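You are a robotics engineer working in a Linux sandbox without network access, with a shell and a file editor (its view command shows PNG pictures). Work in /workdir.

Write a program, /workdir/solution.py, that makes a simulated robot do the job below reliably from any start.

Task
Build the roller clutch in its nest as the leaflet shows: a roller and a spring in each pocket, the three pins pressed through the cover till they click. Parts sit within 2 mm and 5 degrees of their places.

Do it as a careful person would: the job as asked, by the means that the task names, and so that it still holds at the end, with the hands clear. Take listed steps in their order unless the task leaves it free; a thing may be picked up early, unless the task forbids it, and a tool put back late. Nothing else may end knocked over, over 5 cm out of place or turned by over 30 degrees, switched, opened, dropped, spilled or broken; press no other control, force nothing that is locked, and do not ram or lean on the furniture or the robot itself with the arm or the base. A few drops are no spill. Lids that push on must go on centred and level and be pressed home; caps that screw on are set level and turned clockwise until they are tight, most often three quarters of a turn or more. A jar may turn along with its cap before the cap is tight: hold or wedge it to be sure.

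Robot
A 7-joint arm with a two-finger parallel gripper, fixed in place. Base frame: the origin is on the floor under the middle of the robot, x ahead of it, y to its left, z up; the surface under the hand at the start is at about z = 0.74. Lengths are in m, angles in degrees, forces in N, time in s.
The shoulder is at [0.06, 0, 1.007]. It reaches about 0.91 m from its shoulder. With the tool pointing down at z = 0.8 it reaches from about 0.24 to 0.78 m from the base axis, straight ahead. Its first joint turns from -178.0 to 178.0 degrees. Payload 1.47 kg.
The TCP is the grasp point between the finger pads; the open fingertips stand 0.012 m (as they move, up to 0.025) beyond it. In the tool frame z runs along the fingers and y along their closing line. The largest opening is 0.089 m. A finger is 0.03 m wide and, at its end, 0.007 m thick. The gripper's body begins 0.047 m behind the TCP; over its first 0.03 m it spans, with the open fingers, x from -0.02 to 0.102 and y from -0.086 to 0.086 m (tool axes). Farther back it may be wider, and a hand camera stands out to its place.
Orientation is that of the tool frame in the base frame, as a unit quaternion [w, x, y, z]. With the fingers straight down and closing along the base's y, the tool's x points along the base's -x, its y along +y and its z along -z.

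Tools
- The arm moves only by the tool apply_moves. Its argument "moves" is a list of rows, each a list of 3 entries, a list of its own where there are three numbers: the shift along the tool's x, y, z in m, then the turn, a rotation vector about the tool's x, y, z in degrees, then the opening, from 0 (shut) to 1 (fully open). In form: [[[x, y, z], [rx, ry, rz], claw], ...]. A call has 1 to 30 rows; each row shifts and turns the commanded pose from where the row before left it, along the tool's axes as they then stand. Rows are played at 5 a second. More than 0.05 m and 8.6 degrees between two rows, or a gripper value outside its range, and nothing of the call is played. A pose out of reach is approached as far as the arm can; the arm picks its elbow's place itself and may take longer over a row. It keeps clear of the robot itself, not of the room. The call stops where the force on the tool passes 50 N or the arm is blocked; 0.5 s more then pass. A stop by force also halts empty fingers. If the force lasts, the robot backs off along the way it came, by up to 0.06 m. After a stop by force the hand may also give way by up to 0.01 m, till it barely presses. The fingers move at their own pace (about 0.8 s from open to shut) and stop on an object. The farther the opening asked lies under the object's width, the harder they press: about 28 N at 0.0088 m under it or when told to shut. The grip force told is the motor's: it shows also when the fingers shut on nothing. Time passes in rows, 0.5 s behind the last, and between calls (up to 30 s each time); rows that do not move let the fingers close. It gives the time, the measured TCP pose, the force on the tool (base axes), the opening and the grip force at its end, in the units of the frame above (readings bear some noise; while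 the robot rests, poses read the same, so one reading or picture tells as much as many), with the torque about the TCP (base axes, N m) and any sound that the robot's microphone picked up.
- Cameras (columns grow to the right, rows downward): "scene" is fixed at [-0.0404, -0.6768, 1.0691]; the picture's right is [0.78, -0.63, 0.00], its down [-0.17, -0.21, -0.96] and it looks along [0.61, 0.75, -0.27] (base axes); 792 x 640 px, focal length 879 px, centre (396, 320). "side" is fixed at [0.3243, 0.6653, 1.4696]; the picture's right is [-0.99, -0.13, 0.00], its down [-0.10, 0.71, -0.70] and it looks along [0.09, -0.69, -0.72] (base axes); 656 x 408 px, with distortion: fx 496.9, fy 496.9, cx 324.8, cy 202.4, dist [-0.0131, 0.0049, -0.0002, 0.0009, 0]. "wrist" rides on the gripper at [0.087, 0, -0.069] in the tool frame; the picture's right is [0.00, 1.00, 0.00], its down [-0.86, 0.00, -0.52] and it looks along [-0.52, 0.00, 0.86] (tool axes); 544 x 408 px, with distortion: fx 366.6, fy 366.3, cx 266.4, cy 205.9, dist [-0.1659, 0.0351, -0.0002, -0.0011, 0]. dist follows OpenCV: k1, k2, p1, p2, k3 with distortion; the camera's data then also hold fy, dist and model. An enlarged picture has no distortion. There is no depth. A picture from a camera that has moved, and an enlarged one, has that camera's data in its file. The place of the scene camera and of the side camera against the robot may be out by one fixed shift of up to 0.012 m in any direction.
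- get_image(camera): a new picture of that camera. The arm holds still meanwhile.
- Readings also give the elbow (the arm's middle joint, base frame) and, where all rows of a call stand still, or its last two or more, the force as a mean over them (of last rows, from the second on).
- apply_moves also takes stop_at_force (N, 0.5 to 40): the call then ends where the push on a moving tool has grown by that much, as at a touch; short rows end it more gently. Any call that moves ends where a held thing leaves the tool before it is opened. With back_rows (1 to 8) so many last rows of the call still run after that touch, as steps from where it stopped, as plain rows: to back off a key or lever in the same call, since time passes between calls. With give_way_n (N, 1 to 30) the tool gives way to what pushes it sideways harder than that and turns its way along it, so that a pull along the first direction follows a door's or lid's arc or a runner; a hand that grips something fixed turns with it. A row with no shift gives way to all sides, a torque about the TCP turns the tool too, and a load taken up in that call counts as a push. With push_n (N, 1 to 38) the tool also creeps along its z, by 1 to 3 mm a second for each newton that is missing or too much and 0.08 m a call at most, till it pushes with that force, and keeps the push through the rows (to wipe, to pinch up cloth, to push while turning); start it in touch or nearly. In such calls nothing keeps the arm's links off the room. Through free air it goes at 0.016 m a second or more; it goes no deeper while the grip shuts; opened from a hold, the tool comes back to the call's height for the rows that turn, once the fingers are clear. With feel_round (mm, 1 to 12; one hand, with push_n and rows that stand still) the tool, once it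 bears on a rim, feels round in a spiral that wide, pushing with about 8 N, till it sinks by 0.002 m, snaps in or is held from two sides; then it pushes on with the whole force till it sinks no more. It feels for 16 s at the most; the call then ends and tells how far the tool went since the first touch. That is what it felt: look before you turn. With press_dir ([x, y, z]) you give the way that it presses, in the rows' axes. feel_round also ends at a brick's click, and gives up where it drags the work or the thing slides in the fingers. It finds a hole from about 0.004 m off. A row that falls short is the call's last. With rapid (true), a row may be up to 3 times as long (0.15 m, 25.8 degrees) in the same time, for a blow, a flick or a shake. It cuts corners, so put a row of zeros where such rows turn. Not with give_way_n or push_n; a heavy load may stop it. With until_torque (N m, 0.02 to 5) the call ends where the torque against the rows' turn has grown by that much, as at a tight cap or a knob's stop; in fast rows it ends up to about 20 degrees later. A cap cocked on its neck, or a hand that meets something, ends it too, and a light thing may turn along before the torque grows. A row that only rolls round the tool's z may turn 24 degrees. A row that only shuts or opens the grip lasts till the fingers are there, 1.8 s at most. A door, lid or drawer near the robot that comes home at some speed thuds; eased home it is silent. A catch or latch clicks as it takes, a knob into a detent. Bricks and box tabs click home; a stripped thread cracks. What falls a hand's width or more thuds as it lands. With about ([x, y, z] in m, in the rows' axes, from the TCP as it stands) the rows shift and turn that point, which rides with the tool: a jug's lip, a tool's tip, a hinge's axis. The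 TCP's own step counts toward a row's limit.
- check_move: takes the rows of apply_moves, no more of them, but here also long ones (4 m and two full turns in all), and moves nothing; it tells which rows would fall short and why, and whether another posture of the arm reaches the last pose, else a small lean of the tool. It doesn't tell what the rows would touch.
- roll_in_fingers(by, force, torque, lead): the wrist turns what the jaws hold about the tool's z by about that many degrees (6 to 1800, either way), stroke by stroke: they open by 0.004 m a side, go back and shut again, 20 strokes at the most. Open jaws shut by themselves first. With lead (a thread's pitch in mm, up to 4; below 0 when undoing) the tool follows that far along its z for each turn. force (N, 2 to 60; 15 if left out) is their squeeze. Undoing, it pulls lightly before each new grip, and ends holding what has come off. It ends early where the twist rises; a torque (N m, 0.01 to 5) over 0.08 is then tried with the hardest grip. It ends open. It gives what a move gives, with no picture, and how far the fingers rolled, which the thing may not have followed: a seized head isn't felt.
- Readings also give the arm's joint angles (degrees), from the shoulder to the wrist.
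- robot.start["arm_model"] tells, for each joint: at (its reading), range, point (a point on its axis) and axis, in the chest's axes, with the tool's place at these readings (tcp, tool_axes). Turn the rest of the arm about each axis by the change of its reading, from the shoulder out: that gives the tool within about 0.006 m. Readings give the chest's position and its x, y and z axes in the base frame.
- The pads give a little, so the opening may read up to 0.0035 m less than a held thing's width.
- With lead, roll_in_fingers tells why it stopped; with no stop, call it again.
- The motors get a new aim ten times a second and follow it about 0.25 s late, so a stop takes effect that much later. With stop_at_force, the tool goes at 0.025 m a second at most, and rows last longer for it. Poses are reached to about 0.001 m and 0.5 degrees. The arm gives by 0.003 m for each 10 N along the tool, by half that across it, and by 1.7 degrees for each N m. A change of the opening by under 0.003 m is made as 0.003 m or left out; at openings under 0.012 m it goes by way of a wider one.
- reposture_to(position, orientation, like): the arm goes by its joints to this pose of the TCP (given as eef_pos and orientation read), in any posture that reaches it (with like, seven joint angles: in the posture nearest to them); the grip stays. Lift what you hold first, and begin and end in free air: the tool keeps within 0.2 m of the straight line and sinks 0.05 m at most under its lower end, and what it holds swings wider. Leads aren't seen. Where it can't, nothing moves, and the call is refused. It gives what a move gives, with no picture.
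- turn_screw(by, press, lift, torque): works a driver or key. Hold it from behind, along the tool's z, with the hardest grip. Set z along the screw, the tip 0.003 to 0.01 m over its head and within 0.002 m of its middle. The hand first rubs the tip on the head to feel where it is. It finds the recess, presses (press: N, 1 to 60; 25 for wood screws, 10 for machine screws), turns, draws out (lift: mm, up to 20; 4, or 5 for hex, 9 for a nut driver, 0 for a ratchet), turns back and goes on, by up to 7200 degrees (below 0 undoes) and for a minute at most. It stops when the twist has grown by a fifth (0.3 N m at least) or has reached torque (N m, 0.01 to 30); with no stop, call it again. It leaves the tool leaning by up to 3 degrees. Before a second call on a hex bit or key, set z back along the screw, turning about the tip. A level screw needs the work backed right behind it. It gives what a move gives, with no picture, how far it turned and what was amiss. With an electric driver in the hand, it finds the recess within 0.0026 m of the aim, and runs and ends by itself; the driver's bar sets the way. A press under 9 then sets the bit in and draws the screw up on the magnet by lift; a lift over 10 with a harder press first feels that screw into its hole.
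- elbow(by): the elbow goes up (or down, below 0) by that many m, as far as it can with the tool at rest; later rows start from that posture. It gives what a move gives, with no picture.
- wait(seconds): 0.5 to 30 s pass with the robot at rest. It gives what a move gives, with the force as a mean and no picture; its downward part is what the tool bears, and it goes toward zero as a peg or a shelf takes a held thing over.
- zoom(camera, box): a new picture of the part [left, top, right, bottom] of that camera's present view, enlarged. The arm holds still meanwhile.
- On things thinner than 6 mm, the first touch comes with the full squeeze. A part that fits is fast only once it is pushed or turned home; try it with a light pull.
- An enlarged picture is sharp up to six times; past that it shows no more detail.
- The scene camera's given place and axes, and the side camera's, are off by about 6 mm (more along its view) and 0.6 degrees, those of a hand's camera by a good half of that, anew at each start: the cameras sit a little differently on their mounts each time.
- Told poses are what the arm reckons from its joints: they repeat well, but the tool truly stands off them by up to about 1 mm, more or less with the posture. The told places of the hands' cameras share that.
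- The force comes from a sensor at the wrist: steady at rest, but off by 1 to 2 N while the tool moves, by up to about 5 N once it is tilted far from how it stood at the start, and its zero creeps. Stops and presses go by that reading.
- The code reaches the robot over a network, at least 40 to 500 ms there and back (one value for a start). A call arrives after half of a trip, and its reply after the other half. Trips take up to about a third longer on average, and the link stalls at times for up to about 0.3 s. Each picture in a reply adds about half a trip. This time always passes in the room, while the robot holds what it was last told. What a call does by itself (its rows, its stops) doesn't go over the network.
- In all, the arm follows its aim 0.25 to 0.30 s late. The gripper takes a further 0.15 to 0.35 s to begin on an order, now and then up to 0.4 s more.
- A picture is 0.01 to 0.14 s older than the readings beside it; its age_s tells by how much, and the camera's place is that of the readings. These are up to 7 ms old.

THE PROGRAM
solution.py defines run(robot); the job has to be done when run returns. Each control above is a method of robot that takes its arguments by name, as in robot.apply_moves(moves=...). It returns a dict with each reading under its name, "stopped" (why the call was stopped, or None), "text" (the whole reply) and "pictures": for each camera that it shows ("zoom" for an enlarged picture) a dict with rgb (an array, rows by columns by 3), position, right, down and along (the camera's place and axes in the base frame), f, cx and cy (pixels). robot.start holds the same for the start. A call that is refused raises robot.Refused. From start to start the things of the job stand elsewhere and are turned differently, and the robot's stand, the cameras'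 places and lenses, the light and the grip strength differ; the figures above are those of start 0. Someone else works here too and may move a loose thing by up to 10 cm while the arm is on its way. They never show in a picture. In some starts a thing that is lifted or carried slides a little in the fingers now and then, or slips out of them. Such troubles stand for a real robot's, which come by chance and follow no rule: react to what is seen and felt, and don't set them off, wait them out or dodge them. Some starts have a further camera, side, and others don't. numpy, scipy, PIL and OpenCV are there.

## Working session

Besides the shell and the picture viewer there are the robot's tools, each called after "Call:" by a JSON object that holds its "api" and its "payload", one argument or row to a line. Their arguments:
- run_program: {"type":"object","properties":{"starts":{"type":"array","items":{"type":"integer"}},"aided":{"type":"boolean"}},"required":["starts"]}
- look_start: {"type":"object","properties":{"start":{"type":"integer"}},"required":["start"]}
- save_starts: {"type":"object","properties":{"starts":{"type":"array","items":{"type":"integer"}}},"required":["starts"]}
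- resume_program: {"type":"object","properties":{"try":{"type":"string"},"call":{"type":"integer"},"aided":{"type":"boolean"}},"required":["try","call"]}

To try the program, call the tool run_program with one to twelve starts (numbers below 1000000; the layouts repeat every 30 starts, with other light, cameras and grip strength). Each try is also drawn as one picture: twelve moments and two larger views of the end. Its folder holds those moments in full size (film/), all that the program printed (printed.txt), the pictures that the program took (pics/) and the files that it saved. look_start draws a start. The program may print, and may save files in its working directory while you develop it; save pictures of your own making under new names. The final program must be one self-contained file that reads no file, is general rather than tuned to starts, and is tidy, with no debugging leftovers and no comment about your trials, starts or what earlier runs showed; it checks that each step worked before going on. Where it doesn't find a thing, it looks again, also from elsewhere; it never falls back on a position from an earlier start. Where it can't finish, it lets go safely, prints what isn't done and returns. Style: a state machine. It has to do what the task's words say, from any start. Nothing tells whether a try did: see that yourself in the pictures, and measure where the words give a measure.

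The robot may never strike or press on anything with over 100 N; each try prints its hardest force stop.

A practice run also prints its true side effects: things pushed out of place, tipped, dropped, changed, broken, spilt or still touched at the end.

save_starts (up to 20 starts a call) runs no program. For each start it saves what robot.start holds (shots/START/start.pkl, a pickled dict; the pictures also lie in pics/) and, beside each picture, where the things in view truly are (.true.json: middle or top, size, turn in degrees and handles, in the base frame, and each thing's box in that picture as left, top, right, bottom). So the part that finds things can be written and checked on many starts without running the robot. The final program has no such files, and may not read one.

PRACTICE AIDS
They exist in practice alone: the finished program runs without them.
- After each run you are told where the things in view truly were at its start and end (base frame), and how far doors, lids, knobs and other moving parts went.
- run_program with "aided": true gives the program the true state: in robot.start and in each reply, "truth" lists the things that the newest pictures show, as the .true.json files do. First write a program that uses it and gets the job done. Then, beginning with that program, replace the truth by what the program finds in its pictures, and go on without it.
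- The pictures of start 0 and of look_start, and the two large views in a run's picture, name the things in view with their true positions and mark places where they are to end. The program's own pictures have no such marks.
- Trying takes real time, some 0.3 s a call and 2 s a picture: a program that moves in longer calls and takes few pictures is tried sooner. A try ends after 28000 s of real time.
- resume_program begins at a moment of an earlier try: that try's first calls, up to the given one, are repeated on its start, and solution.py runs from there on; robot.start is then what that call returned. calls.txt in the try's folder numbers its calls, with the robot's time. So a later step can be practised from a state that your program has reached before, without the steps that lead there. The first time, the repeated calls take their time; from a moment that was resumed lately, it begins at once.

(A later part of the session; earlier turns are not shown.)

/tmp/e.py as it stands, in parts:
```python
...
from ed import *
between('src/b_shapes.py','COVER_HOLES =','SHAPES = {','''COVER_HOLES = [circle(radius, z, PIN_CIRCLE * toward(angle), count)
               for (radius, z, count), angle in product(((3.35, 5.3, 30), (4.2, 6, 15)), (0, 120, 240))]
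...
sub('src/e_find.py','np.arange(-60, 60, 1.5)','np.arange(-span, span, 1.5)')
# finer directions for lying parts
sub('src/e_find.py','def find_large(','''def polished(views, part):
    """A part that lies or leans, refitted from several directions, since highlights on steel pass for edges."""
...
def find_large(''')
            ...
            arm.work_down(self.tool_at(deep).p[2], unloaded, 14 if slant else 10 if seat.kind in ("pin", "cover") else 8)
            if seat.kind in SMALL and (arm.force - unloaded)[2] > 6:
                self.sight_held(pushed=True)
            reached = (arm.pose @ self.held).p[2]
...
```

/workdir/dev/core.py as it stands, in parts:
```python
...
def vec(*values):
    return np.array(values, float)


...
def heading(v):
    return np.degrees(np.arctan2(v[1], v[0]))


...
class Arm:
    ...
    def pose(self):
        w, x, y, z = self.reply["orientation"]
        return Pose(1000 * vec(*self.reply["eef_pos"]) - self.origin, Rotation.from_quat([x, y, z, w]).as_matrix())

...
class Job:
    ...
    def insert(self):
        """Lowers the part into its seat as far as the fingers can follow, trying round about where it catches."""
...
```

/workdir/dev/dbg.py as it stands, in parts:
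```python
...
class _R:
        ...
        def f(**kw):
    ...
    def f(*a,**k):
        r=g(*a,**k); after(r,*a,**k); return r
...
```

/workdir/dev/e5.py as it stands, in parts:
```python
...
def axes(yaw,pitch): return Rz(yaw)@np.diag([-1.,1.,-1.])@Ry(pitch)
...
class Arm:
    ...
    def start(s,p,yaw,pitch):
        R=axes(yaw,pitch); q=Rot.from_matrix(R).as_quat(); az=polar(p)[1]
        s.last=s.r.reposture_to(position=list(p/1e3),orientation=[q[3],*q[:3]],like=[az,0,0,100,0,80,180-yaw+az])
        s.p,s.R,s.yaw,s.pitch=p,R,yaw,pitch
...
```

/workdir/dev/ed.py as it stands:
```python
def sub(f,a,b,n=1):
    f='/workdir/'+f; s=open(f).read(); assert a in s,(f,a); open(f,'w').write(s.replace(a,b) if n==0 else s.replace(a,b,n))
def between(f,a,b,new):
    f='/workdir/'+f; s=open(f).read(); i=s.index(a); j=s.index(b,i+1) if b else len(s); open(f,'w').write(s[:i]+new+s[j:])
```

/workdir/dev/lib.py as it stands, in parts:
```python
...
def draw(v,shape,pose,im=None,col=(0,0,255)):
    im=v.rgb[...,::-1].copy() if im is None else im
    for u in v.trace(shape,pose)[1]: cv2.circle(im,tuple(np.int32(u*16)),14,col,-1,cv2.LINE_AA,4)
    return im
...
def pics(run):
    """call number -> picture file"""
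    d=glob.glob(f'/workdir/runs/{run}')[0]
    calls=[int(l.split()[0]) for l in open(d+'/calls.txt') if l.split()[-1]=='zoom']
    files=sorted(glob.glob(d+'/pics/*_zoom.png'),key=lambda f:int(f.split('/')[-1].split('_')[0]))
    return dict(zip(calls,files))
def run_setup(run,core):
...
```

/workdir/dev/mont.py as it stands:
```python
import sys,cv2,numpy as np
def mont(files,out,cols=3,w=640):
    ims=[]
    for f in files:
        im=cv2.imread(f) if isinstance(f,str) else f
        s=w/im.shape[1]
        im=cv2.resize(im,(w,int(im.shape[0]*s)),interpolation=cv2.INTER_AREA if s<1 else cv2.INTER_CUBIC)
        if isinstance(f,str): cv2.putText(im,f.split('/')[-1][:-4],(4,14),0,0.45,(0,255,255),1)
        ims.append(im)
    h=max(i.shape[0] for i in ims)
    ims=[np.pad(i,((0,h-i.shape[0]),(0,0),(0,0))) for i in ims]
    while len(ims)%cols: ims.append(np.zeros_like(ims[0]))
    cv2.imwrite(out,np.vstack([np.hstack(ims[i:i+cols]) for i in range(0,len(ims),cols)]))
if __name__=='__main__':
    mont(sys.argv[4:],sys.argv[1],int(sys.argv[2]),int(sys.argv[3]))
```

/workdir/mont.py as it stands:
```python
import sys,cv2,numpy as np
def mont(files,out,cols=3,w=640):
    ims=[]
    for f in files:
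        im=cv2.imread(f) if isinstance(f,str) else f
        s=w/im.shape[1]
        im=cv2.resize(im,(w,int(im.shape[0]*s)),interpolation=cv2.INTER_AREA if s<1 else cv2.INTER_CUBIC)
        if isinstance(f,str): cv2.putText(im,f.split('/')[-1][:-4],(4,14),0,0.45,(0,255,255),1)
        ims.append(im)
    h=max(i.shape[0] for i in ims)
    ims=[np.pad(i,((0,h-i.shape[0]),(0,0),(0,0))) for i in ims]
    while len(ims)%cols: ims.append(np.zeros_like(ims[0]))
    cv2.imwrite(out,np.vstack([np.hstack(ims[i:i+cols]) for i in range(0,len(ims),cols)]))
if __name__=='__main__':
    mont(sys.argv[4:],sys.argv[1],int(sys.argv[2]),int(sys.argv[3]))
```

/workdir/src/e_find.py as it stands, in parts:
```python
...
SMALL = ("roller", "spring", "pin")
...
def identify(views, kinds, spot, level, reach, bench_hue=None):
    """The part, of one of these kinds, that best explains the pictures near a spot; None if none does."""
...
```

```bash
cd /workdir && grep -n "^def \|^class " src/e_find.py src/f_map.py; diff src_v6/e_find.py src/e_find.py
```

```text
src/e_find.py:8:class Part:
src/e_find.py:37:def cell_of(points):
src/e_find.py:42:def from_point(p):
src/e_find.py:46:def level_edges(view, z):
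src/e_find.py:55:def peaks(votes, least, spacing, most):
src/e_find.py:60:def round_spots(views, rims, where):
src/e_find.py:74:def small_spots(views, where):
src/e_find.py:90:def attitudes(kind):
src/e_find.py:108:def resting(kind, axes, spot, level):
src/e_find.py:115:def seeing(views, point, most=4, margin=6):
src/e_find.py:121:def colour_at(views, point, bench_hue):
src/e_find.py:131:def colour_suits(views, part, bench_hue):
src/e_find.py:141:def match_holes(views, pose, span=60):
src/e_find.py:151:def identify(views, kinds, spot, level, reach, bench_hue=None):
src/f_map.py:1:def find_large(views, kind, where, bench_hue=None):
src/f_map.py:18:def reconcile(views, poses):
src/f_map.py:37:def sight_mount(views, housing):
src/f_map.py:58:def disc(radius):
src/f_map.py:63:def grown(mask, by):
src/f_map.py:67:def shrunk(mask, by):
src/f_map.py:71:def blocks(mask, side):
src/f_map.py:77:class Bench:
src/f_map.py:137:def find_on_housing(views, kind, bench, built):
src/f_map.py:153:def find_on_its_side(views, bench, kind, where):
src/f_map.py:168:def find_large_parts(views, bench, kinds, doubted):
src/f_map.py:182:def small_part_at(views, bench, spot):
src/f_map.py:201:def find_small_parts(views, bench, larger):
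141,144c141,148
< def match_holes(views, pose):
<     """The cover turned about its own axis till its holes lie where the pictures show them."""
<     turned_poses = [pose @ Pose(axes=turn(z=angle)) for angle in range(0, 120, 4)]
<     return max(turned_poses, key=lambda trial: slide(views, SHAPES["cover"], trial, 0, 1.5)[1])
---
> def match_holes(views, pose, span=60):
>     """The cover turned about its own axis till its holes lie where the pictures show them, and their score."""
>     holes = SHAPES["cover holes"]
>     turned_poses = [pose @ Pose(axes=turn(z=angle)) for angle in np.arange(-span, span, 1.5)]
>     ranked = sorted(turned_poses, key=lambda trial: -slide(views, holes, trial, 0, 1.0)[1])
>     found, score = max((fit(views, holes, trial, vec(0.4, 0.4, 0, 0, 0, 10), 1.0, pose.axes) for trial in ranked[:4]),
>                        key=lambda trial: trial[1])
>     return pose @ Pose(axes=turn(z=(pose.inverse() @ found).yaw)), score
158c162
<                 pose = match_holes(views, fit(views, part.shape, pose, play * (1, 1, 2, 1, 1, 0), 2.5)[0])
---
>                 pose = match_holes(views, fit(views, part.shape, pose, play * (1, 1, 2, 1, 1, 0), 2.5)[0])[0]
```

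```bash
cd /workdir && python3 - <<'EOF'
s=open('/tmp/e.py').read()
i=s.index("between('src/b_shapes.py'"); j=s.index('# finer directions')
s=s[:i]+s[j:]
s=s.replace("sub('src/e_find.py','def find_large('","sub('src/f_map.py','def find_large('")
s=s.replace('''            if seat.kind in SMALL and (arm.force - unloaded)[2] > 6:
''','''            stiff = seat.kind in SMALL and (arm.force - unloaded)[2] > 6
            if stiff:
''')
s+='''
sub(H,'and reached < deep + 0.5','and reached < deep + 0.5 and not stiff')
'''
open('/tmp/e.py','w').write(s)
EOF
python3 /tmp/e.py && ./build.sh && python3 dev/lint.py; cat dev/lint.py; cat > /tmp/t.py <<'EOF'
import sys; sys.path.insert(0,'/workdir/dev')
import core; from core import *; from lib import *; from mont import mont
import time
T,H,view=run_setup('023_start1',core); P=sorted(pics('023_start1')); ims=[]
for n,spot in ((572,(462,204,6)),(833,(462.5,200.5,6)),(849,(433.6,227.7,6)),(916,(433.6,227.7,6))):
    ks=[k for k in P if k<=n][-2:]; vs=[view(k) for k in ks]
    hue=np.median(np.float32([v.hue[::8,::8] for v in vs]).reshape(-1,2),axis=0)
    t=time.time(); f=identify(vs,['pin'],vec(*spot),0,6,hue); g=polished(vs,f)
    print(n,f.score,heading(f.pose.axes[:,2]),g.score,heading(g.pose.axes[:,2]),g.pose.tilt,g.level,time.time()-t)
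    ims+=[draw(v,g.shape,g.pose) for v in vs]
mont(ims,'/workdir/pics/a.png',4,400)
EOF
python3 /tmp/t.py
```

```text
undefined {'trouble'}
unused {'_', '__matmul__', '__call__'}
attrs? set()
long [1402]
import ast,builtins,sys,re
src=open('/workdir/dev/core.py').read(); tree=ast.parse(src)
stores={n.id for n in ast.walk(tree) if isinstance(n,ast.Name) and isinstance(n.ctx,ast.Store)}|{n.arg for n in ast.walk(tree) if isinstance(n,ast.arg)}
defs={n.name for n in ast.walk(tree) if isinstance(n,(ast.FunctionDef,ast.ClassDef))}
imps={(a.asname or a.name) for n in ast.walk(tree) if isinstance(n,(ast.Import,ast.ImportFrom)) for a in n.names}
loads={n.id for n in ast.walk(tree) if isinstance(n,ast.Name) and isinstance(n.ctx,ast.Load)}
attrs={n.attr for n in ast.walk(tree) if isinstance(n,ast.Attribute) and isinstance(n.ctx,ast.Load)}
sattrs={n.attr for n in ast.walk(tree) if isinstance(n,ast.Attribute) and isinstance(n.ctx,ast.Store)}
print('undefined',loads-stores-defs-imps-set(dir(builtins)))
print('unused',(stores|defs|imps|sattrs)-loads-attrs)
own={n.attr for n in ast.walk(tree) if isinstance(n,ast.Attribute) and re.search(r'\b(self|arm|seat|part|grasp|hold|view|bench)$',ast.unparse(n.value))}
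print('attrs?',own-defs-sattrs-stores)
print('long',[i+1 for i,l in enumerate(src.splitlines()) if len(l)>130])
572 0.4025923618044703 -75.06483006285573 0.6564463543512086 -69.93702942395831 79.37500274193145 0.9211516856382453 0.2963693141937256
833 0.49425249089432277 -67.46751554222989 0.6160382521304233 -70.09050424786463 85.8811584561325 0.760301440381272 0.29561567306518555
849 0.35453821656489637 119.35538720587829 0.7061166726692659 112.27224665278146 89.266091498797 1.0188638996778696 0.30029845237731934
916 0.4069929558335491 117.59222172956181 0.7086341833340392 112.41472336932918 89.18552889783669 1.0891863378121176 0.29567694664001465
```

Call:
{"api": "run_program", "payload": {
  "starts": [20,22,24,23,1],
  "aided": true
}}

```text
start 20: the program ran to its end; ended at 816 s after 578 calls; force stops 0; side effects: none; picture: runs/024_start20/film.png
truly, at the start (base frame, m): clutch roller middle [0.672, 0.163, 0.749], turned -25.0 degrees; accordion spring middle [0.763, 0.321, 0.749], turned -170.0 degrees; clutch roller middle [0.719, 0.142, 0.749], turned -63.0 degrees; accordion spring middle [0.529, 0.405, 0.749], turned -133.0 degrees; clutch roller middle [0.697, -0.003, 0.749], turned 87.0 degrees; accordion spring middle [0.679, 0.258, 0.749], turned -166.0 degrees; clutch roller middle [0.718, 0.264, 0.749], turned 149.0 degrees; accordion spring middle [0.698, 0.23, 0.749], turned -4.0 degrees; clutch roller middle [0.679, 0.198, 0.749], turned -51.0 degrees; accordion spring middle [0.463, 0.246, 0.749], turned 123.0 degrees; clutch roller middle [0.42, 0.181, 0.749], turned 109.0 degrees; accordion spring middle [0.716, 0.044, 0.749], turned -141.0 degrees; bronze thrust ring middle [0.427, 0.018, 0.744], turned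 -69.0 degrees; inner race middle [0.414, 0.105, 0.757], turned 107.0 degrees; clutch cover middle [0.594, -0.105, 0.748], turned -178.0 degrees; locking pin middle [0.702, -0.066, 0.752], turned -14.0 degrees
truly, at the end (base frame, m): clutch roller middle [0.543, 0.085, 0.773], turned -74.0 degrees; accordion spring middle [0.557, 0.101, 0.773], turned 90.0 degrees; clutch roller middle [0.569, 0.101, 0.773], turned 153.0 degrees; accordion spring middle [0.547, 0.046, 0.773], turned -150.0 degrees; clutch roller middle [0.567, 0.04, 0.773], turned 174.0 degrees; accordion spring middle [0.579, 0.039, 0.773], turned -90.0 degrees; clutch roller middle [0.594, 0.055, 0.773], turned 114.0 degrees; accordion spring middle [0.6, 0.065, 0.773], turned -31.0 degrees; clutch roller middle [0.594, 0.085, 0.773], turned -10.0 degrees; accordion spring middle [0.589, 0.095, 0.773], turned -150.0 degrees; clutch roller middle [0.541, 0.055, 0.773], turned 111.0 degrees; accordion spring middle [0.536, 0.076, 0.773], turned 152.0 degrees; bronze thrust ring middle [0.568, 0.07, 0.76], turned -61.0 degrees; inner race middle [0.569, 0.07, 0.781], turned 95.0 degrees; clutch cover middle [0.568, 0.07, 0.793], turned 150.0 degrees; locking pin middle [0.526, 0.064, 0.787], turned -55.0 degrees
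The clutch is built.

start 22: the program ran to its end; ended at 925 s after 669 calls; force stops 0; side effects: none; picture: runs/024_start22/film.png
truly, at the start (base frame, m): clutch roller middle [0.681, 0.114, 0.749], turned 58.0 degrees; accordion spring middle [0.451, 0.017, 0.749], turned -86.0 degrees; clutch roller middle [0.389, 0.189, 0.749], turned -91.0 degrees; accordion spring middle [0.375, 0.079, 0.749], turned 22.0 degrees; clutch roller middle [0.694, 0.002, 0.749], turned 33.0 degrees; accordion spring middle [0.724, -0.008, 0.749], turned -63.0 degrees; clutch roller middle [0.546, -0.138, 0.749], turned 74.0 degrees; accordion spring middle [0.524, 0.289, 0.749], turned -85.0 degrees; clutch roller middle [0.458, 0.303, 0.749], turned -114.0 degrees; accordion spring middle [0.444, 0.078, 0.749], turned 123.0 degrees; clutch roller middle [0.716, 0.291, 0.749], turned 109.0 degrees; accordion spring middle [0.464, 0.133, 0.749], turned -98.0 degrees; bronze thrust ring middle [0.304, -0.219, 0.744], turned 31.0 degrees; inner race middle [0.481, -0.43, 0.757], turned 117.0 degrees; clutch cover middle [0.639, -0.19, 0.748], turned -10.0 degrees; locking pin middle [0.713, -0.098, 0.752], turned -145.0 degrees
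truly, at the end (base frame, m): clutch roller middle [0.568, -0.061, 0.773], turned 137.0 degrees; accordion spring middle [0.6, -0.036, 0.773], turned -30.0 degrees; clutch roller middle [0.595, -0.015, 0.773], turned -87.0 degrees; accordion spring middle [0.547, -0.055, 0.773], turned 30.0 degrees; clutch roller middle [0.542, -0.045, 0.773], turned 66.0 degrees; accordion spring middle [0.536, -0.024, 0.773], turned 152.0 degrees; clutch roller middle [0.595, -0.045, 0.773], turned 71.0 degrees; accordion spring middle [0.579, -0.061, 0.773], turned -90.0 degrees; clutch roller middle [0.542, -0.015, 0.773], turned 178.0 degrees; accordion spring middle [0.589, -0.005, 0.773], turned -150.0 degrees; clutch roller middle [0.569, 0.001, 0.773], turned -7.0 degrees; accordion spring middle [0.557, 0.001, 0.773], turned 90.0 degrees; bronze thrust ring middle [0.569, -0.03, 0.76], turned 77.0 degrees; inner race middle [0.568, -0.03, 0.781], turned 166.0 degrees; clutch cover middle [0.569, -0.03, 0.793], turned 30.0 degrees; locking pin middle [0.594, -0.063, 0.786], turned -128.0 degrees
carry: the part slipped out of the fingers
The clutch is built.

start 24: the program ran to its end; ended at 1796 s after 1384 calls; force stops 2, the hardest at 50 N; side effects: none; picture: runs/024_start24/film.png
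truly, at the start (base frame, m): clutch roller middle [0.731, 0.094, 0.749], turned 73.0 degrees; accordion spring middle [0.614, 0.104, 0.749], turned -53.0 degrees; clutch roller middle [0.633, -0.341, 0.749], turned 84.0 degrees; accordion spring middle [0.693, -0.341, 0.749], turned 94.0 degrees; clutch roller middle [0.519, 0.065, 0.749], turned -73.0 degrees; accordion spring middle [0.472, -0.153, 0.749], turned 37.0 degrees; clutch roller middle [0.41, 0.114, 0.749], turned 83.0 degrees; accordion spring middle [0.612, -0.13, 0.749], turned 119.0 degrees; clutch roller middle [0.719, -0.061, 0.749], turned 140.0 degrees; accordion spring middle [0.693, -0.157, 0.749], turned 95.0 degrees; clutch roller middle [0.711, -0.309, 0.749], turned 92.0 degrees; accordion spring middle [0.337, -0.045, 0.749], turned -42.0 degrees; bronze thrust ring middle [0.403, -0.327, 0.744], turned 28.0 degrees; inner race middle [0.444, -0.556, 0.757], turned 176.0 degrees; clutch cover middle [0.534, -0.392, 0.748], turned 79.0 degrees; locking pin middle [0.45, -0.5, 0.752], turned -8.0 degrees
truly, at the end (base frame, m): clutch roller middle [0.542, -0.246, 0.773], turned 29.0 degrees; accordion spring middle [0.535, -0.225, 0.773], turned 150.0 degrees; clutch roller middle [0.568, -0.2, 0.773], turned 28.0 degrees; accordion spring middle [0.588, -0.205, 0.773], turned 30.0 degrees; clutch roller middle [0.594, -0.215, 0.773], turned -47.0 degrees; accordion spring middle [0.547, -0.255, 0.773], turned 31.0 degrees; clutch roller middle [0.594, -0.244, 0.773], turned 30.0 degrees; accordion spring middle [0.6, -0.236, 0.773], turned 150.0 degrees; clutch roller middle [0.569, -0.261, 0.773], turned 170.0 degrees; accordion spring middle [0.579, -0.261, 0.773], turned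 92.0 degrees; clutch roller middle [0.542, -0.215, 0.773], turned 113.0 degrees; accordion spring middle [0.556, -0.2, 0.773], turned -90.0 degrees; bronze thrust ring middle [0.568, -0.23, 0.76], turned 45.0 degrees; inner race middle [0.568, -0.23, 0.781], turned -148.0 degrees; clutch cover middle [0.568, -0.23, 0.793], turned 150.0 degrees; locking pin middle [0.584, -0.191, 0.787], turned -70.0 degrees
carry: the part slipped out of the fingers
approach: the pin cannot be grasped where it is
approach: the pin is not where it was seen
approach: the move ended early (stopped in row 9: the force on the tool passed its limit at 50 N (the readings are from after the stop); the commanded pose is now the measured one)
approach: the move ended early (stopped in row 5: the force on the tool passed its limit at 50 N (the readings are from after the stop); the commanded pose is now the measured one)
approach: the pin cannot be grasped where it is
approach: the pin cannot be grasped where it is
approach: the pin cannot be grasped where it is
Not done: pin

start 23: the program ran to its end; ended at 835 s after 545 calls; force stops 0; side effects: none; picture: runs/024_start23/film.png
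truly, at the start (base frame, m): clutch roller middle [0.435, 0.049, 0.749], turned -121.0 degrees; accordion spring middle [0.484, 0.137, 0.749], turned 70.0 degrees; clutch roller middle [0.448, 0.239, 0.749], turned 109.0 degrees; accordion spring middle [0.602, 0.439, 0.749], turned 81.0 degrees; clutch roller middle [0.709, 0.396, 0.749], turned -45.0 degrees; accordion spring middle [0.485, 0.244, 0.749], turned 125.0 degrees; clutch roller middle [0.722, 0.227, 0.749], turned -8.0 degrees; accordion spring middle [0.407, 0.444, 0.749], turned 8.0 degrees; clutch roller middle [0.435, 0.273, 0.749], turned -105.0 degrees; accordion spring middle [0.691, 0.128, 0.749], turned -133.0 degrees; clutch roller middle [0.688, 0.014, 0.749], turned 40.0 degrees; accordion spring middle [0.654, 0.219, 0.749], turned -84.0 degrees; bronze thrust ring middle [0.431, -0.033, 0.744], turned 81.0 degrees; inner race middle [0.433, -0.311, 0.757], turned -20.0 degrees; clutch cover middle [0.575, -0.058, 0.748], turned -26.0 degrees; locking pin middle [0.472, -0.171, 0.752], turned 48.0 degrees
truly, at the end (base frame, m): clutch roller middle [0.542, 0.104, 0.773], turned -103.0 degrees; accordion spring middle [0.6, 0.114, 0.773], turned -31.0 degrees; clutch roller middle [0.569, 0.089, 0.773], turned 172.0 degrees; accordion spring middle [0.579, 0.089, 0.773], turned 88.0 degrees; clutch roller middle [0.542, 0.135, 0.773], turned -150.0 degrees; accordion spring middle [0.589, 0.145, 0.773], turned -151.0 degrees; clutch roller middle [0.568, 0.15, 0.773], turned -12.0 degrees; accordion spring middle [0.557, 0.15, 0.773], turned 93.0 degrees; clutch roller middle [0.594, 0.134, 0.773], turned -109.0 degrees; accordion spring middle [0.536, 0.126, 0.773], turned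 151.0 degrees; clutch roller middle [0.594, 0.105, 0.773], turned -50.0 degrees; accordion spring middle [0.547, 0.095, 0.773], turned -150.0 degrees; bronze thrust ring middle [0.568, 0.12, 0.76], turned 104.0 degrees; inner race middle [0.568, 0.12, 0.781], turned 33.0 degrees; clutch cover middle [0.569, 0.12, 0.793], turned 30.0 degrees; locking pin middle [0.584, 0.159, 0.787], turned 136.0 degrees
The clutch is built.

start 1: the program ran to its end; ended at 1126 s after 761 calls; force stops 0; side effects: none; picture: runs/024_start1/film.png
truly, at the start (base frame, m): clutch roller middle [0.406, 0.254, 0.749], turned 108.0 degrees; accordion spring middle [0.475, 0.301, 0.749], turned -85.0 degrees; clutch roller middle [0.7, 0.258, 0.746], turned 41.0 degrees; accordion spring middle [0.438, 0.454, 0.749], turned 30.0 degrees; clutch roller middle [0.616, 0.015, 0.749], turned 126.0 degrees; accordion spring middle [0.776, 0.285, 0.749], turned 45.0 degrees; clutch roller middle [0.446, 0.223, 0.749], turned 169.0 degrees; accordion spring middle [0.65, 0.17, 0.749], turned -12.0 degrees; clutch roller middle [0.477, 0.222, 0.749], turned -18.0 degrees; accordion spring middle [0.457, 0.405, 0.749], turned -127.0 degrees; clutch roller middle [0.349, 0.249, 0.749], turned -166.0 degrees; accordion spring middle [0.408, 0.308, 0.749], turned 148.0 degrees; bronze thrust ring middle [0.684, 0.294, 0.744], turned -168.0 degrees; inner race middle [0.459, -0.007, 0.757], turned 65.0 degrees; clutch cover middle [0.4, 0.107, 0.748], turned -28.0 degrees; locking pin middle [0.621, -0.075, 0.752], turned -145.0 degrees
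truly, at the end (base frame, m): clutch roller middle [0.568, 0.15, 0.773], turned 156.0 degrees; accordion spring middle [0.6, 0.114, 0.773], turned 152.0 degrees; clutch roller middle [0.594, 0.134, 0.773], turned 15.0 degrees; accordion spring middle [0.557, 0.151, 0.773], turned 92.0 degrees; clutch roller middle [0.594, 0.105, 0.773], turned 68.0 degrees; accordion spring middle [0.536, 0.126, 0.773], turned -32.0 degrees; clutch roller middle [0.542, 0.105, 0.773], turned 172.0 degrees; accordion spring middle [0.589, 0.145, 0.773], turned 30.0 degrees; clutch roller middle [0.568, 0.09, 0.773], turned 44.0 degrees; accordion spring middle [0.548, 0.095, 0.773], turned -150.0 degrees; clutch roller middle [0.542, 0.135, 0.773], turned 131.0 degrees; accordion spring middle [0.579, 0.089, 0.773], turned -90.0 degrees; bronze thrust ring middle [0.568, 0.12, 0.76], turned 69.0 degrees; inner race middle [0.568, 0.119, 0.781], turned 79.0 degrees; clutch cover middle [0.568, 0.119, 0.793], turned -90.0 degrees; locking pin middle [0.594, 0.087, 0.786], turned 163.0 degrees
carry: the part slipped out of the fingers
carry: the part slipped out of the fingers
The clutch is built.
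```

```bash
cd /workdir && python3 dev/sum.py 024; awk '/slipped/{f=1} f' runs/024_start24/log.txt | grep -v "^   #" | cut -c1-250 | head -70
```

```text
== 024_start1 cpu 110 MB 327 done 18 clock 1126.3
  
  !roller6#198 carry the part slipped [shift roller6 p0] [erect roller6 p63] [erect roller7 p63] 
  !roller7#335 carry the part slipped [unseen roller7#402] [shift roller7 p0] [erect roller7 p63] [shift spring9 p20] [nudge spring11] [shift spring13 p0] 
  t 0.3 -0.3 -0.6 -0.6 0.2 -0.4 | yaw 1.8(2) -2.4(-2) -0.4(0) -0.2(0) 1.6(2) -0.5(0) -0.5(-39) | snaps 3
== 024_start20 cpu 53 MB 324 done 18 clock 816.3
  [shift roller6 p10] [shift spring8 p20] [nudge spring8] [shift spring9 p10] [shift spring10 p0] [nudge spring11] 
  t -0.6 -0.4 -0.5 -0.5 0.1 0.1 | yaw 0.1(-0) 2.0(2) 0.1(-0) 0.0(-0) -0.5(-1) -0.1(-0) -0.2(-38) | snaps 3
== 024_start22 cpu 87 MB 328 done 18 clock 925.2
  
  !ring0#78 carry the part slipped [shift roller2 p10] [nudge spring8] [nudge spring10] [nudge spring11] [shift pin15 p10] [unwind] 
  t -0.5 -0.4 -0.5 -0.1 0.6 -0.3 | yaw 0.3(-0) 1.6(2) 0.2(-0) 0.0(-0) 0.2(-0) 0.4(-0) 0.3(-38) | snaps 3
== 024_start23 cpu 56 MB 320 done 18 clock 835.2
  [shift roller3 p20] [shift spring12 p0] [nudge spring13] 
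  t -0.2 -0.3 0. 0.7 0.3 -0.5 | yaw 2.4(3) 1.1(1) 0.1(0) -1.9(-2) -1.7(-1) -0.8(-1) -0.1(-38) | snaps 3
== 024_start24 cpu 332 MB 322 done 17 clock 1795.8
  [shift roller3 p10] [shift spring8 p-10] [nudge spring8] [shift spring9 p0] [slid spring9#310 x-9.1 z0.1 r-18 s0.35 true[ 1.3 -0.6 -2.7] t2] [unseen spring9#319] [shift spring12 p10] 
  !spring12#405 carry the part slipped [nudge spring9] [erect spring13 p63] 
  !pin16#613 approach the pin cannot be grasped where it is [shift pin16 p10] [unseen pin17#717] 
  !pin17#717 approach the pin is not where it was seen 
  !pin17#779 approach row 9: the force on the tool passed its limit at 50 N the readings are  [unwind] 
  !pin17#838 approach row 5: the force on the tool passed its limit at 50 N the readings are  [unseen pin17#899] 
  !pin17#957 approach the pin cannot be grasped where it is [unseen pin17#1016] x3 
  !pin17#1080 approach the pin cannot be grasped where it is [unseen pin17#1140] x3 [unwind] [unseen pin17#1204] x4 
  !pin17#1377 approach the pin cannot be grasped where it is 
  t -0.4 -0.4 0. 0.7 1.1 0.5 | yaw -0.2(0) 0.2(0) 0.7(1) 1.5(2) -0.3(0) 0.0(0) 0.1(-38) | snaps 2
!! carry Mishap('the part slipped out of the fingers')
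recover #406 spring12
check #408 spring12
  housing [ 568.21 -229.84] yaw89.88 z0.4 s0.54
  seat spring8 1 d[0.1 0.5 0. ] y-0.2 s0.72 true[-0.9  1.3 -0.5] y0 t0
  seat roller2 1 d[ 0.5 -0.4  0. ] y0.0 s0.78 true[-0.6  0.3 -0.5] y58 t0
  seat spring9 1 d[-0.1 -1.   0. ] y-1.5 s0.73 true[-0.8 -0.4 -0.5] y-2 t0
  seat roller3 1 d[-0.3 -0.6  0. ] y0.0 s0.78 true[-0.3  0.3 -0.5] y-37 t0
  seat spring10 1 d[0.2 0.  0. ] y0.7 s0.72 true[ 0.2  0.3 -0.5] y1 t0
  seat roller4 1 d[-0.   0.2  0. ] y0.0 s0.83 true[ 0.4  1.  -0.5] y59 t0
  seat spring11 1 d[0.3 0.4 0. ] y1.7 s0.72 true[ 0.4 -0.1 -0.5] y2 t0
  seat roller5 1 d[0.  0.8 0. ] y0.0 s0.81 true[ 0.8  0.9 -0.5] y20 t0
  seat spring12 0 d[0.7 1.1 0. ] y6.3 s0.37
  seat roller6 1 d[-0.5  1.1  0. ] y0.0 s0.81 true[-1.   0.7 -0.5] y-60 t0
  seat spring13 0 d[-0.7 -0.8  0. ] y6.2 s0.34
  seat roller7 1 d[0.  0.5 0. ] y0.0 s0.79 true[-0.6  0.  -0.5] y43 t0
survey #422 spring12
search_housing #468 spring12
  stray spring [ 545.9 -254.6   53. ] y46 t0 s0.26
  parts cover [ 533.9 -392.2    8.9] y-3 t0 s0.57 | spring [ 612.7 -130.1    9.3] y120 t0 s0.63 | pin [ 449.7 -499.8   13. ] y-0 t0 s0.62 | pin [ 816.7 -425.4   12.3] y0 t0 s0.58 | spring [ 461.4 -315.     5.5] y-176 t85 s0.56 | pin [ 629.5 -456.1   
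nudge #474 spring9
check #481 spring9
  housing [ 568.23 -230.11] yaw89.81 z0.4 s0.52
  seat spring9 1 d[0.2 0.5 0. ] y0.5 s0.72 true[ 0.6  1.3 -0.5] y0 t0
  seat roller3 1 d[-0.4 -0.3  0. ] y0.0 s0.79 true[-0.1  0.1 -0.5] y-37 t0
approach #485 spring12
  inspect spring [ 612.5 -130.     9.8] y120 t0 s0.69 foot 0.3 moved [-0.2  0.2  0.5] true[ 612. -130.    9.] y119.0 t0
  grasp fit [ 616.24 -136.46   38.6 ] tw-46 pitch0.0 c0.16 o19
pick #489 spring12
carry #492 spring12
  housing [ 567.78 -229.6 ] yaw89.88 z0.2 s0.79
  held exp[-7.11  0.04 38.39] dfoot[0.52 0.04 0.3 ] dmid[ 0.54 -0.03  0.3 ] rot[-0.42 -0.12 -1.09] s0.71 true[ 0.5 -0.3 -0.2] t1
insert #495 spring12
  reached 31.3 offset [0. 0.] slant 0
check #501 spring12
  housing [ 568.84 -230.41] yaw89.96 z-1.3 s0.38
  seat spring12 1 d[-1.   0.4  0. ] y-0.3 s0.73 true[-0.9 -0.2 -0.5] y0 t0
  seat roller6 1 d[-1.2  0.9  0. ] y0.0 s0.78 true[-1.8  0.8 -0.5] y-60 t0
approach #505 spring13
  inspect spring [ 462.2 -314.8    4.8] y112 t89 s0.70 foot -1.0 moved [ 0.8  0.2 -0.7] true[ 462. -315.    5.] y-146.0 t90
  inspect spring [ 462.1 -314.6    5.6] y43 t93 s0.74 foot -0.1 moved [-0.1  0.2 -0.2] true[ 462. -315.    5.] y-146.0 t90
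  inspect spring [ 461.8 -315.1    6.6] y-58 t90 s0.73 foot 0.9 moved [-0.2 -0.4  1.2] true[ 462. -315.    5.] y-146.0 t90
  grasp erect [ 442.98 -326.96   26.45] tw75 pitch63.0 c2.24 o19
pick #517 spring13
set_down #520 spring13
  held exp[-4.14  0.02 38.05] dfoot[-1.14  0.05  0.8 ] dmid[-1.07  0.03  0.77] rot[ 0.02 -0.44  0.29] s0.71 true[-0.2  0.1 -0. ] t1
approach #528 spring13
  inspect spring [ 408.4 -323.2    9.5] y137 t0 s0.76 foot 0.0 moved [-0.2  1.4 -0.3] true[ 408. -324.    9.] y-43.0 t0
  grasp fit [ 413.92 -328.31   38.6 ] tw0 pitch0.0 c0.02 o19
pick #532 spring13
carry #535 spring13
  housing [ 567.35 -229.93] yaw89.90 z-0.1 s0.77
  held exp[-7.35 -0.02 38.58] dfoot[ 0.04 -0.11 -0.04] dmid[ 0.06 -0.14 -0.04] rot[-0.18 -0.07 -0.57] s0.80 true[ 0.3  0.6 -0.9] t0
insert #538 spring13
  reached 30.9 offset [0. 0.] slant 0
check #544 spring13
  housing [ 568.04 -230.02] yaw89.89 z0.3 s0.51
  seat spring8 1 d[0.1 0.4 0. ] y-0.2 s0.72 true[-0.7  1.1 -0.5] y0 t0
  seat roller2 1 d[ 0.6 -0.4  0. ] y0.0 s0.75 true[-0.4  0.1 -0.5] y58 t0
  seat spring9 1 d[0.3 0.3 0. ] y0.2 s0.72 true[ 0.4  1.2 -0.5] y0 t0
  seat roller3 1 d[-0.4 -0.4  0. ] y0.0 s0.77 true[-0.3  0.1 -0.5] y-37 t0
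  seat spring10 1 d[ 0.1 -0.1  0. ] y0.7 s0.72 true[-0.   0.2 -0.5] y1 t0
  seat roller4 1 d[-0.  0.  0.] y0.0 s0.81 true[ 0.1  0.9 -0.5] y59 t0
  seat spring11 1 d[0.2 0.3 0. ] y1.5 s0.72 true[ 0.3  0.  -0.5] y2 t0
  seat roller5 1 d[-0.1  0.7  0. ] y0.0 s0.79 true[ 0.6  1.  -0.5] y20 t0
  seat spring12 1 d[-0.4  0.5  0. ] y-0.3 s0.73 true[-0.1 -0.1 -0.5] y0 t0
  seat roller6 1 d[-0.6  1.1  0. ] y0.0 s0.80 true[-0.9  0.9 -0.5] y-60 t0
  seat spring13 1 d[-0.3  0.4  0. ] y0.0 s0.73 true[-0.9  0.7 -0.5] y0 t0
  seat roller7 1 d[0.1 0.5 0. ] y0.0 s0.79 true[-0.4  0.1 -0.5] y43 t0
approach #558 cover14
```

```bash
cd /workdir && awk '/^approach.*pin15/{f=1} f' runs/024_start24/log.txt | grep -v "^   #\|^  seat\|^  housing\|^check\|^recover\|^  stray\|^search" | cut -c1-300 | head -64; grep -n -B4 "passed its limit" runs/024_start24/log.txt | cut -c1-200; grep "^  parts" runs/024_start24/log.txt | head -1 | tr '|' '\n' | grep pin
```

```text
approach #580 pin15
  inspect pin [ 450.2 -499.5   12.7] y0 t0 s0.81 foot 0.2 moved [ 0.5  0.3 -0.3] true[ 450. -500.   12.] y-8.0 t0
  grasp fit [ 447.03 -495.67   43.52] tw2 pitch0.0 c0.01 o22
pick #584 pin15
carry #587 pin15
  held exp[ 5.72  0.01 43.79] dfoot[-0.57  0.36  0.46] dmid[-0.49  0.03  0.46] rot[-1.53 -0.4  -0.31] s0.66 true[-0.5  0.9 -1. ] t2
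insert #590 pin15
  reached 40.3 offset [0. 0.] slant 0
press #601 pin15
  NOTE 610 {'heard': 'snap'}
  proud -0.1 clicks 1
approach #613 pin16
  inspect pin [ 816.4 -425.1   12.8] y-0 t0 s0.68 foot 0.3 moved [-0.3  0.4  0.5] 
!! approach Mishap('the pin cannot be grasped where it is')
survey #621 pin16
  parts pin [ 629.6 -456.3   13.3] y0 t0 s0.61 | roller [884.7  30.    5.3] y144 t87 s0.48 | roller [840.2 -73.    7.9] y5 t79 s0.46 | roller [872.3  45.7   7. ] y-84 t93 s0.42 | roller [849.1 -53.9   6.6] y102 t87 s0.42 | pin [822.3 -59.4  10.4] y-123 t23 s0.41 | roller [766.  -85.    8.2] y4 t82 s
approach #670 pin16
  inspect pin [ 629.8 -456.    12.9] y0 t0 s0.69 foot 0.4 moved [ 0.3  0.3 -0.4] 
  grasp shift [ 627.57 -453.74   39.74] tw-6 pitch10 c3.42 o22
pick #674 pin16
set_down #677 pin16
  held exp[-3.75  0.03 39.24] dfoot[-0.17  0.07  0.14] dmid[-0.07 -0.09  0.16] rot[-0.4 -0.5 -1.9] s0.71
approach #685 pin16
  inspect pin [ 552.4 -396.1   12.6] y0 t0 s0.79 foot 0.1 moved [-0.4  0.4  0.1] 
  grasp fit [ 548.6  -392.92   43.52] tw-1 pitch0.0 c0.00 o22
pick #689 pin16
carry #692 pin16
  held exp[ 4.85 -0.01 43.81] dfoot[-0.13  0.74  0.17] dmid[-0.05  0.22  0.18] rot[-2.4  -0.38 -0.67] s0.72
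insert #695 pin16
  reached 40.7 offset [0. 0.] slant 0
press #705 pin16
  NOTE 713 {'heard': 'snap'}
  proud -0.2 clicks 2
approach #717 pin17
  inspect None foot  moved  
  wider None foot  moved  
!! approach Mishap('the pin is not where it was seen')
survey #725 pin17
  parts roller [802.1 -10.9   5. ] y0 t84 s0.45 | pin [ 815.2 -423.8   12.7] y0 t0 s0.41 | roller [889.   14.3   7.1] y-99 t95 s0.40 | roller [792.6  37.7   7.2] y1 t86 s0.39 | roller [ 503.2 -299.6    6.9] y-179 t92 s0.36 | roller [841.  -64.4   6.4] y102 t84 s0.35 | roller [792.1 -91.2   7.1] y3 t
approach #779 pin17
  NOTE 780 {'stops so far': '1, the hardest at 50 N'}
!! approach Mishap('the move ended early (stopped in row 9: the force on the tool passed its limit at 50 N (the readings are from after the stop); the commanded pose is now the measured one)')
  NOTE 781 {'stops so far': '1, the hardest at 50 N'}
  NOTE 782 {'stops so far': '1, the hardest at 50 N'}
  NOTE 783 {'stops so far': '1, the hardest at 50 N'}
survey #784 pin17
  NOTE 785 {'stops so far': '1, the hardest at 50 N'}
  NOTE 786 {'stops so far': '1, the hardest at 50 N'}
  NOTE 787 {'stops so far': '1, the hardest at 50 N'}
  NOTE 788 {'stops so far': '1, the hardest at 50 N'}
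  NOTE 791 {'stops so far': '1, the hardest at 50 N'}
  NOTE 794 {'stops so far': '1, the hardest at 50 N'}
  NOTE 797 {'stops so far': '1, the hardest at 50 N'}
  NOTE 800 {'stops so far': '1, the hardest at 50 N'}
  NOTE 803 {'stops so far': '1, the hardest at 50 N'}
  NOTE 806 {'stops so far': '1, the hardest at 50 N'}
  NOTE 809 {'stops so far': '1, the hardest at 50 N'}
  NOTE 812 {'stops so far': '1, the hardest at 50 N'}
  NOTE 815 {'stops so far': '1, the hardest at 50 N'}
  NOTE 818 {'stops so far': '1, the hardest at 50 N'}
  NOTE 821 {'stops so far': '1, the hardest at 50 N'}
  NOTE 824 {'stops so far': '1, the hardest at 50 N'}
  NOTE 827 {'stops so far': '1, the hardest at 50 N'}
  NOTE 830 {'stops so far': '1, the hardest at 50 N'}
815-   #778 t1100.0 apply_moves n6 {'rapid': True} p[ 570.2 -208.9  165. ] e[ 0.1 -0.7  0.2] w25.8 F[0.5, -0.4, 0.4] J[-54, 22, 36, 102, -15, 59, 83] 
816-  stray pin [ 561.2 -258.8   48.4] y80 t85 s0.11
817-  parts roller [802.1 -10.9   5. ] y0 t84 s0.45 | pin [ 815.2 -423.8   12.7] y0 t0 s0.41 | roller [889.   14.3   7.1] y-99 t95 s0.40 | roller [792.6  37.7   7.2] y1 t86 s0.39 | roller [ 503.2 -299
818-approach #779 pin17
819:   #780 t1105.9 apply_moves n10 {'rapid': True} p[820.1  64.1  85.9] e[ 1.5 -0.9 32.5] w25.8 F[-2.8, -0.3, 2.2] J[-17, 63, 42, 61, -50, 50, 27] stopped in row 9: the force on the tool passed its l
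820-  NOTE 780 {'stops so far': '1, the hardest at 50 N'}
821:!! approach Mishap('the move ended early (stopped in row 9: the force on the tool passed its limit at 50 N (the readings are from after the stop); the commanded pose is now the measured one)')
--
879-  parts pin [ 816.  -425.4   12.4] y0 t0 s0.58 | roller [916.7 -55.2   6.9] y100 t82 s0.42 | roller [838.    2.9   9.2] y0 t0 s0.42 | roller [821.6  49.5   4.6] y-4 t82 s0.41 | pin [870.4 -44.3  1
880-approach #838 pin17
881-   #839 t1172.9 apply_moves n9 {'rapid': True} p[784.3 -46.3  52. ] e[0.  0.  0.8] w25.8 F[0.0, -0.6, 0.4] J[-20, 52, 22, 78, -26, 33, 9] 
882-  NOTE 839 {'stops so far': '1, the hardest at 50 N'}
883:   #841 t1174.6 apply_moves n7 {'rapid': True} p[816.9 -47.1  80.6] e[-14.2  -1.9  22.3] w25.5 F[-1.8, 0.2, 2.2] J[-17, 57, 22, 65, -24, 42, 6] stopped in row 5: the force on the tool passed its l
884-  NOTE 841 {'stops so far': '2, the hardest at 50 N'}
885:!! approach Mishap('the move ended early (stopped in row 5: the force on the tool passed its limit at 50 N (the readings are from after the stop); the commanded pose is now the measured one)')
 pin [ 629.3 -456.1   13.6] y-0 t0 s0.63 
 pin [ 449.5 -499.8   12.7] y-0 t0 s0.58 
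 pin [901.2   2.9   7.8] y1 t58 s0.36 
```

View /workdir/runs/024_start24/film.png

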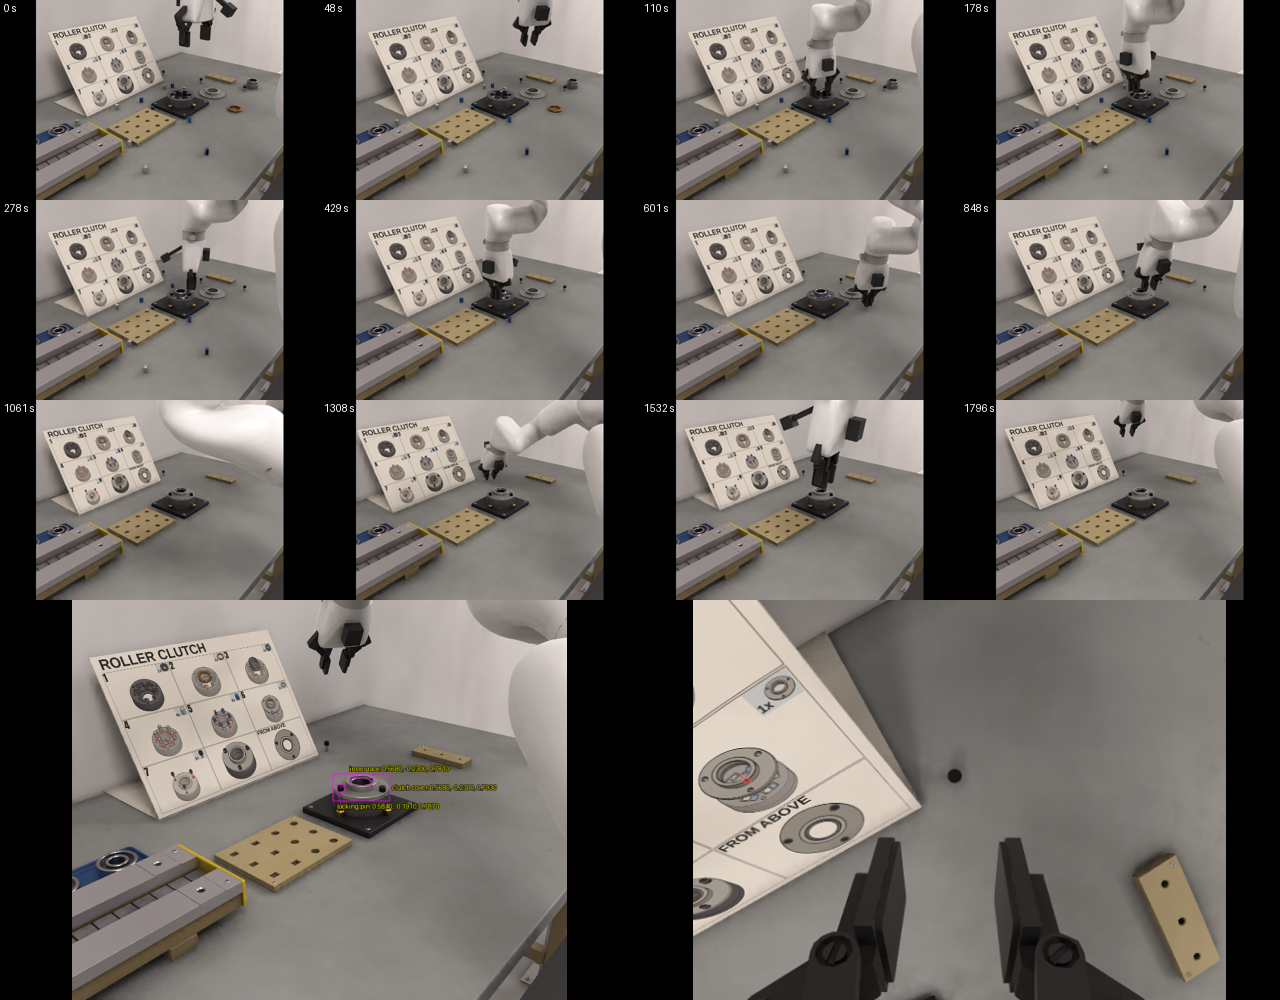

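```bash
cd /workdir && cat dev/o1.py dev/o2.py dev/e7.py | cut -c1-220; python3 - <<'EOF'
import re,glob,numpy as np
P={}
for f in glob.glob('/workdir/runs/0*/log.txt'):
    s=int(re.search(r'start(\d+)',f)[1])%30
    for g in re.finditer(r'inspect pin \[\s*(\S+)\s+(\S+)\s+(\S+)\s*\] y\S+ t0 s0.[6-9]',open(f).read()):
        x,y=float(g[1]),float(g[2]); P.setdefault(s,set()).add((round(np.hypot(x-60,y)/5)*5,round(x,-1),round(y,-1)))
for s in sorted(P): print(s,sorted(P[s])[-1:],end='; ')
EOF
```

```text
import sys,os; sys.path.insert(0,'/workdir/dev')
from ortho import *
run,k=sys.argv[1],int(sys.argv[2]); T,H,view,S=surveys(run); V=[view(n) for n in S[k]]
os.path.exists('/workdir/pics/a.png') and os.remove('/workdir/pics/a.png')
im,G=ortho(V,res=0.8,y=(H.p[1]-500,H.p[1]+380),x=(300,850)); cv2.imwrite('/workdir/pics/a.png',im)
import sys,os; sys.path.insert(0,'/workdir/dev')
from ortho import *
# o2.py z half run:k:x:y ...   ortho crop + height map
z,half=float(sys.argv[1]),float(sys.argv[2]); ims=[]
for a in sys.argv[3:]:
    run,k,x,y=a.split(':'); k,x,y=int(k),float(x),float(y); T,H,view,S=surveys(run)
    V=[view(n) for n in S[0]]; b=Bench(H,V); b.learn(V); b.settle(find_large_parts(V,b,['cover','race','ring'],[]))
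    if k: V=[view(n) for n in S[k]]; b.learn(V); b.settle([])
    im,G=ortho(V,z=z,res=half/190,y=(y-half,y+half),x=(x-half,x+half))
    h=b.heights[cell_of(G)]; hm=cv2.applyColorMap(np.uint8(np.clip(h*3.2,0,255)),cv2.COLORMAP_JET); hm[h==0]=0
    ims+=[im,cv2.addWeighted(im,.7,hm,.4,0)]
from mont import mont
mont(ims,'/workdir/pics/b.png',4,380)
import sys,time; sys.path.insert(0,'/workdir/dev')
from ortho import *
d=lambda p:f'{p.kind[:2]}({p.middle[0]:.0f},{p.middle[1]:.0f},{p.middle[2]:.0f})t{p.pose.tilt:.0f}:{p.score*100:.0f}'
ims=[]
for a in sys.argv[1:]:
    run,k=(a.split(':')+['0'])[:2]; s=int(run.split('start')[1]); T,H,view,S=surveys(run); t0=time.time()
    V=[view(n) for n in S[0]]; b=Bench(H,V); b.learn(V); k=int(k)
    if k: b.settle(find_large_parts(V,b,['cover','race','ring'],[])); V=[view(n) for n in S[k]]; b.learn(V)
    im,G=ortho(V,res=2,y=(H.p[1]-560,H.p[1]+480),x=(230,850))
    L=find_large_parts(V,b,['cover','race','ring'] if not k else ['cover'],[]); b.settle(L); t1=time.time(); P=L+find_small_parts(V,b,L)
    tr=truth(s); ok=lambda p:any(t[0]==p.kind and np.linalg.norm(t[1]-p.middle)<7 for t in tr)
    print(a,f'{t1-t0:.0f}+{time.time()-t1:.0f}s true:',*[f'{p.kind[:2]}{p.score*100:.0f}' for p in P if ok(p)],'\n   other:',*[d(p) for p in P if not ok(p) and p.score>0.22])
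    if not k: print('   missed',*[(t[0],t[1]) for t in tr if not any(t[0]==p.kind and np.linalg.norm(t[1]-p.middle)<7 for p in P)])
    h=b.heights[cell_of(G)]; hm=cv2.applyColorMap(np.uint8(np.clip(h*3.2,0,255)),cv2.COLORMAP_JET); hm[h==0]=0
    ims.append(cv2.addWeighted(im,.8,hm,.35,0))
from mont import mont
mont(ims,f'/workdir/pics/m_{sys.argv[1][-2:]}.png',2,ims[0].shape[1])
0 [(640, 700.0, 30.0)]; 1 [(625, 620.0, -270.0)]; 2 [(625, 670.0, 150.0)]; 3 [(495, 550.0, -60.0)]; 5 [(580, 640.0, -30.0)]; 6 [(615, 600.0, -290.0)]; 8 [(640, 660.0, -240.0)]; 9 [(730, 760.0, 190.0)]; 11 [(545, 600.0, 90.0)]; 12 [(595, 650.0, 110.0)]; 14 [(750, 780.0, -210.0)]; 15 [(605, 600.0, -280.0)]; 16 [(425, 480.0, -70.0)]; 17 [(715, 730.0, -260.0)]; 18 [(665, 730.0, 20.0)]; 19 [(630, 660.0, -210.0)]; 20 [(645, 700.0, -60.0)]; 22 [(735, 660.0, -430.0)]; 23 [(655, 720.0, -20.0)]; 24 [(870, 820.0, -420.0)]; 25 [(710, 700.0, -310.0)]; 26 [(620, 680.0, 30.0)]; 27 [(525, 580.0, -70.0)]; 29 [(675, 720.0, 110.0)]; 
```

```bash
cd /workdir/dev && cat ortho.py | cut -c1-200; python3 o2.py 0 330 024_start24:0:700:-200 024_start24:3:700:-200 && python3 - <<'EOF'
import cv2
im=cv2.imread('/workdir/pics/b.png'); print(im.shape)
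EOF
```

```text
import sys,re; sys.path.insert(0,'/workdir/dev')
import core; from core import *; from lib import *
def surveys(run):
    T,H,view=run_setup(run,core); P=pics(run); out=[]
    L=T.splitlines()
    st=[(g[1],int(g[2])) for g in re.finditer(r'^(\w+) #(\d+) ',T,re.M)]
    for (a,n),(b,m) in zip(st,st[1:]):
        if a=='survey': out.append([k for k in P if n<k<=m])
    return T,H,view,out
def ortho(views,z=0,res=1.0,x=(230,930),y=(-700,800)):
    X,Y=np.meshgrid(np.arange(x[1],x[0],-res),np.arange(y[1],y[0],-res),indexing='ij')
    G=np.dstack([X,Y,X*0+z]); im=np.zeros((*X.shape,3),np.uint8); best=np.full(X.shape,9.)
    for v in views:
        px=v.project(G); d=G-v.camera.p; c=np.hypot(d[...,0],d[...,1])/-d[...,2]
        ok=v.shows(px)&(c<best); im[ok]=v.lookup(v.rgb,px)[ok][:,::-1]; best[ok]=c[ok]
    return im,G
if __name__=='__main__':
    ims=[]
    for run in sys.argv[1:]:
        T,H,view,S=surveys(run); V=[view(n) for n in S[0]]
        y=(H.p[1]-620,H.p[1]+560)
        im,G=ortho(V,res=1.6,y=y); b=Bench(H,V); b.learn(V)
        larger=[]
        for kind in('ring','race','cover'):
            f=find_large(V,kind,grown(shrunk(b.bare,8),SHAPES[kind].radius+22)&(from_point(H.p)>70)&b.zone)
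            if f and f.score>.33: larger.append(f)
        b.settle(larger)
        h=b.heights[cell_of(G)]; hm=cv2.applyColorMap(np.uint8(np.clip(h*3.2,0,255)),cv2.COLORMAP_JET); hm[h==0]=0
        ims.append(np.hstack([im,cv2.addWeighted(im,.5,hm,.5,0)]))
    cv2.imwrite('/workdir/pics/a.png',np.vstack(ims))
(380, 1520, 3)
```

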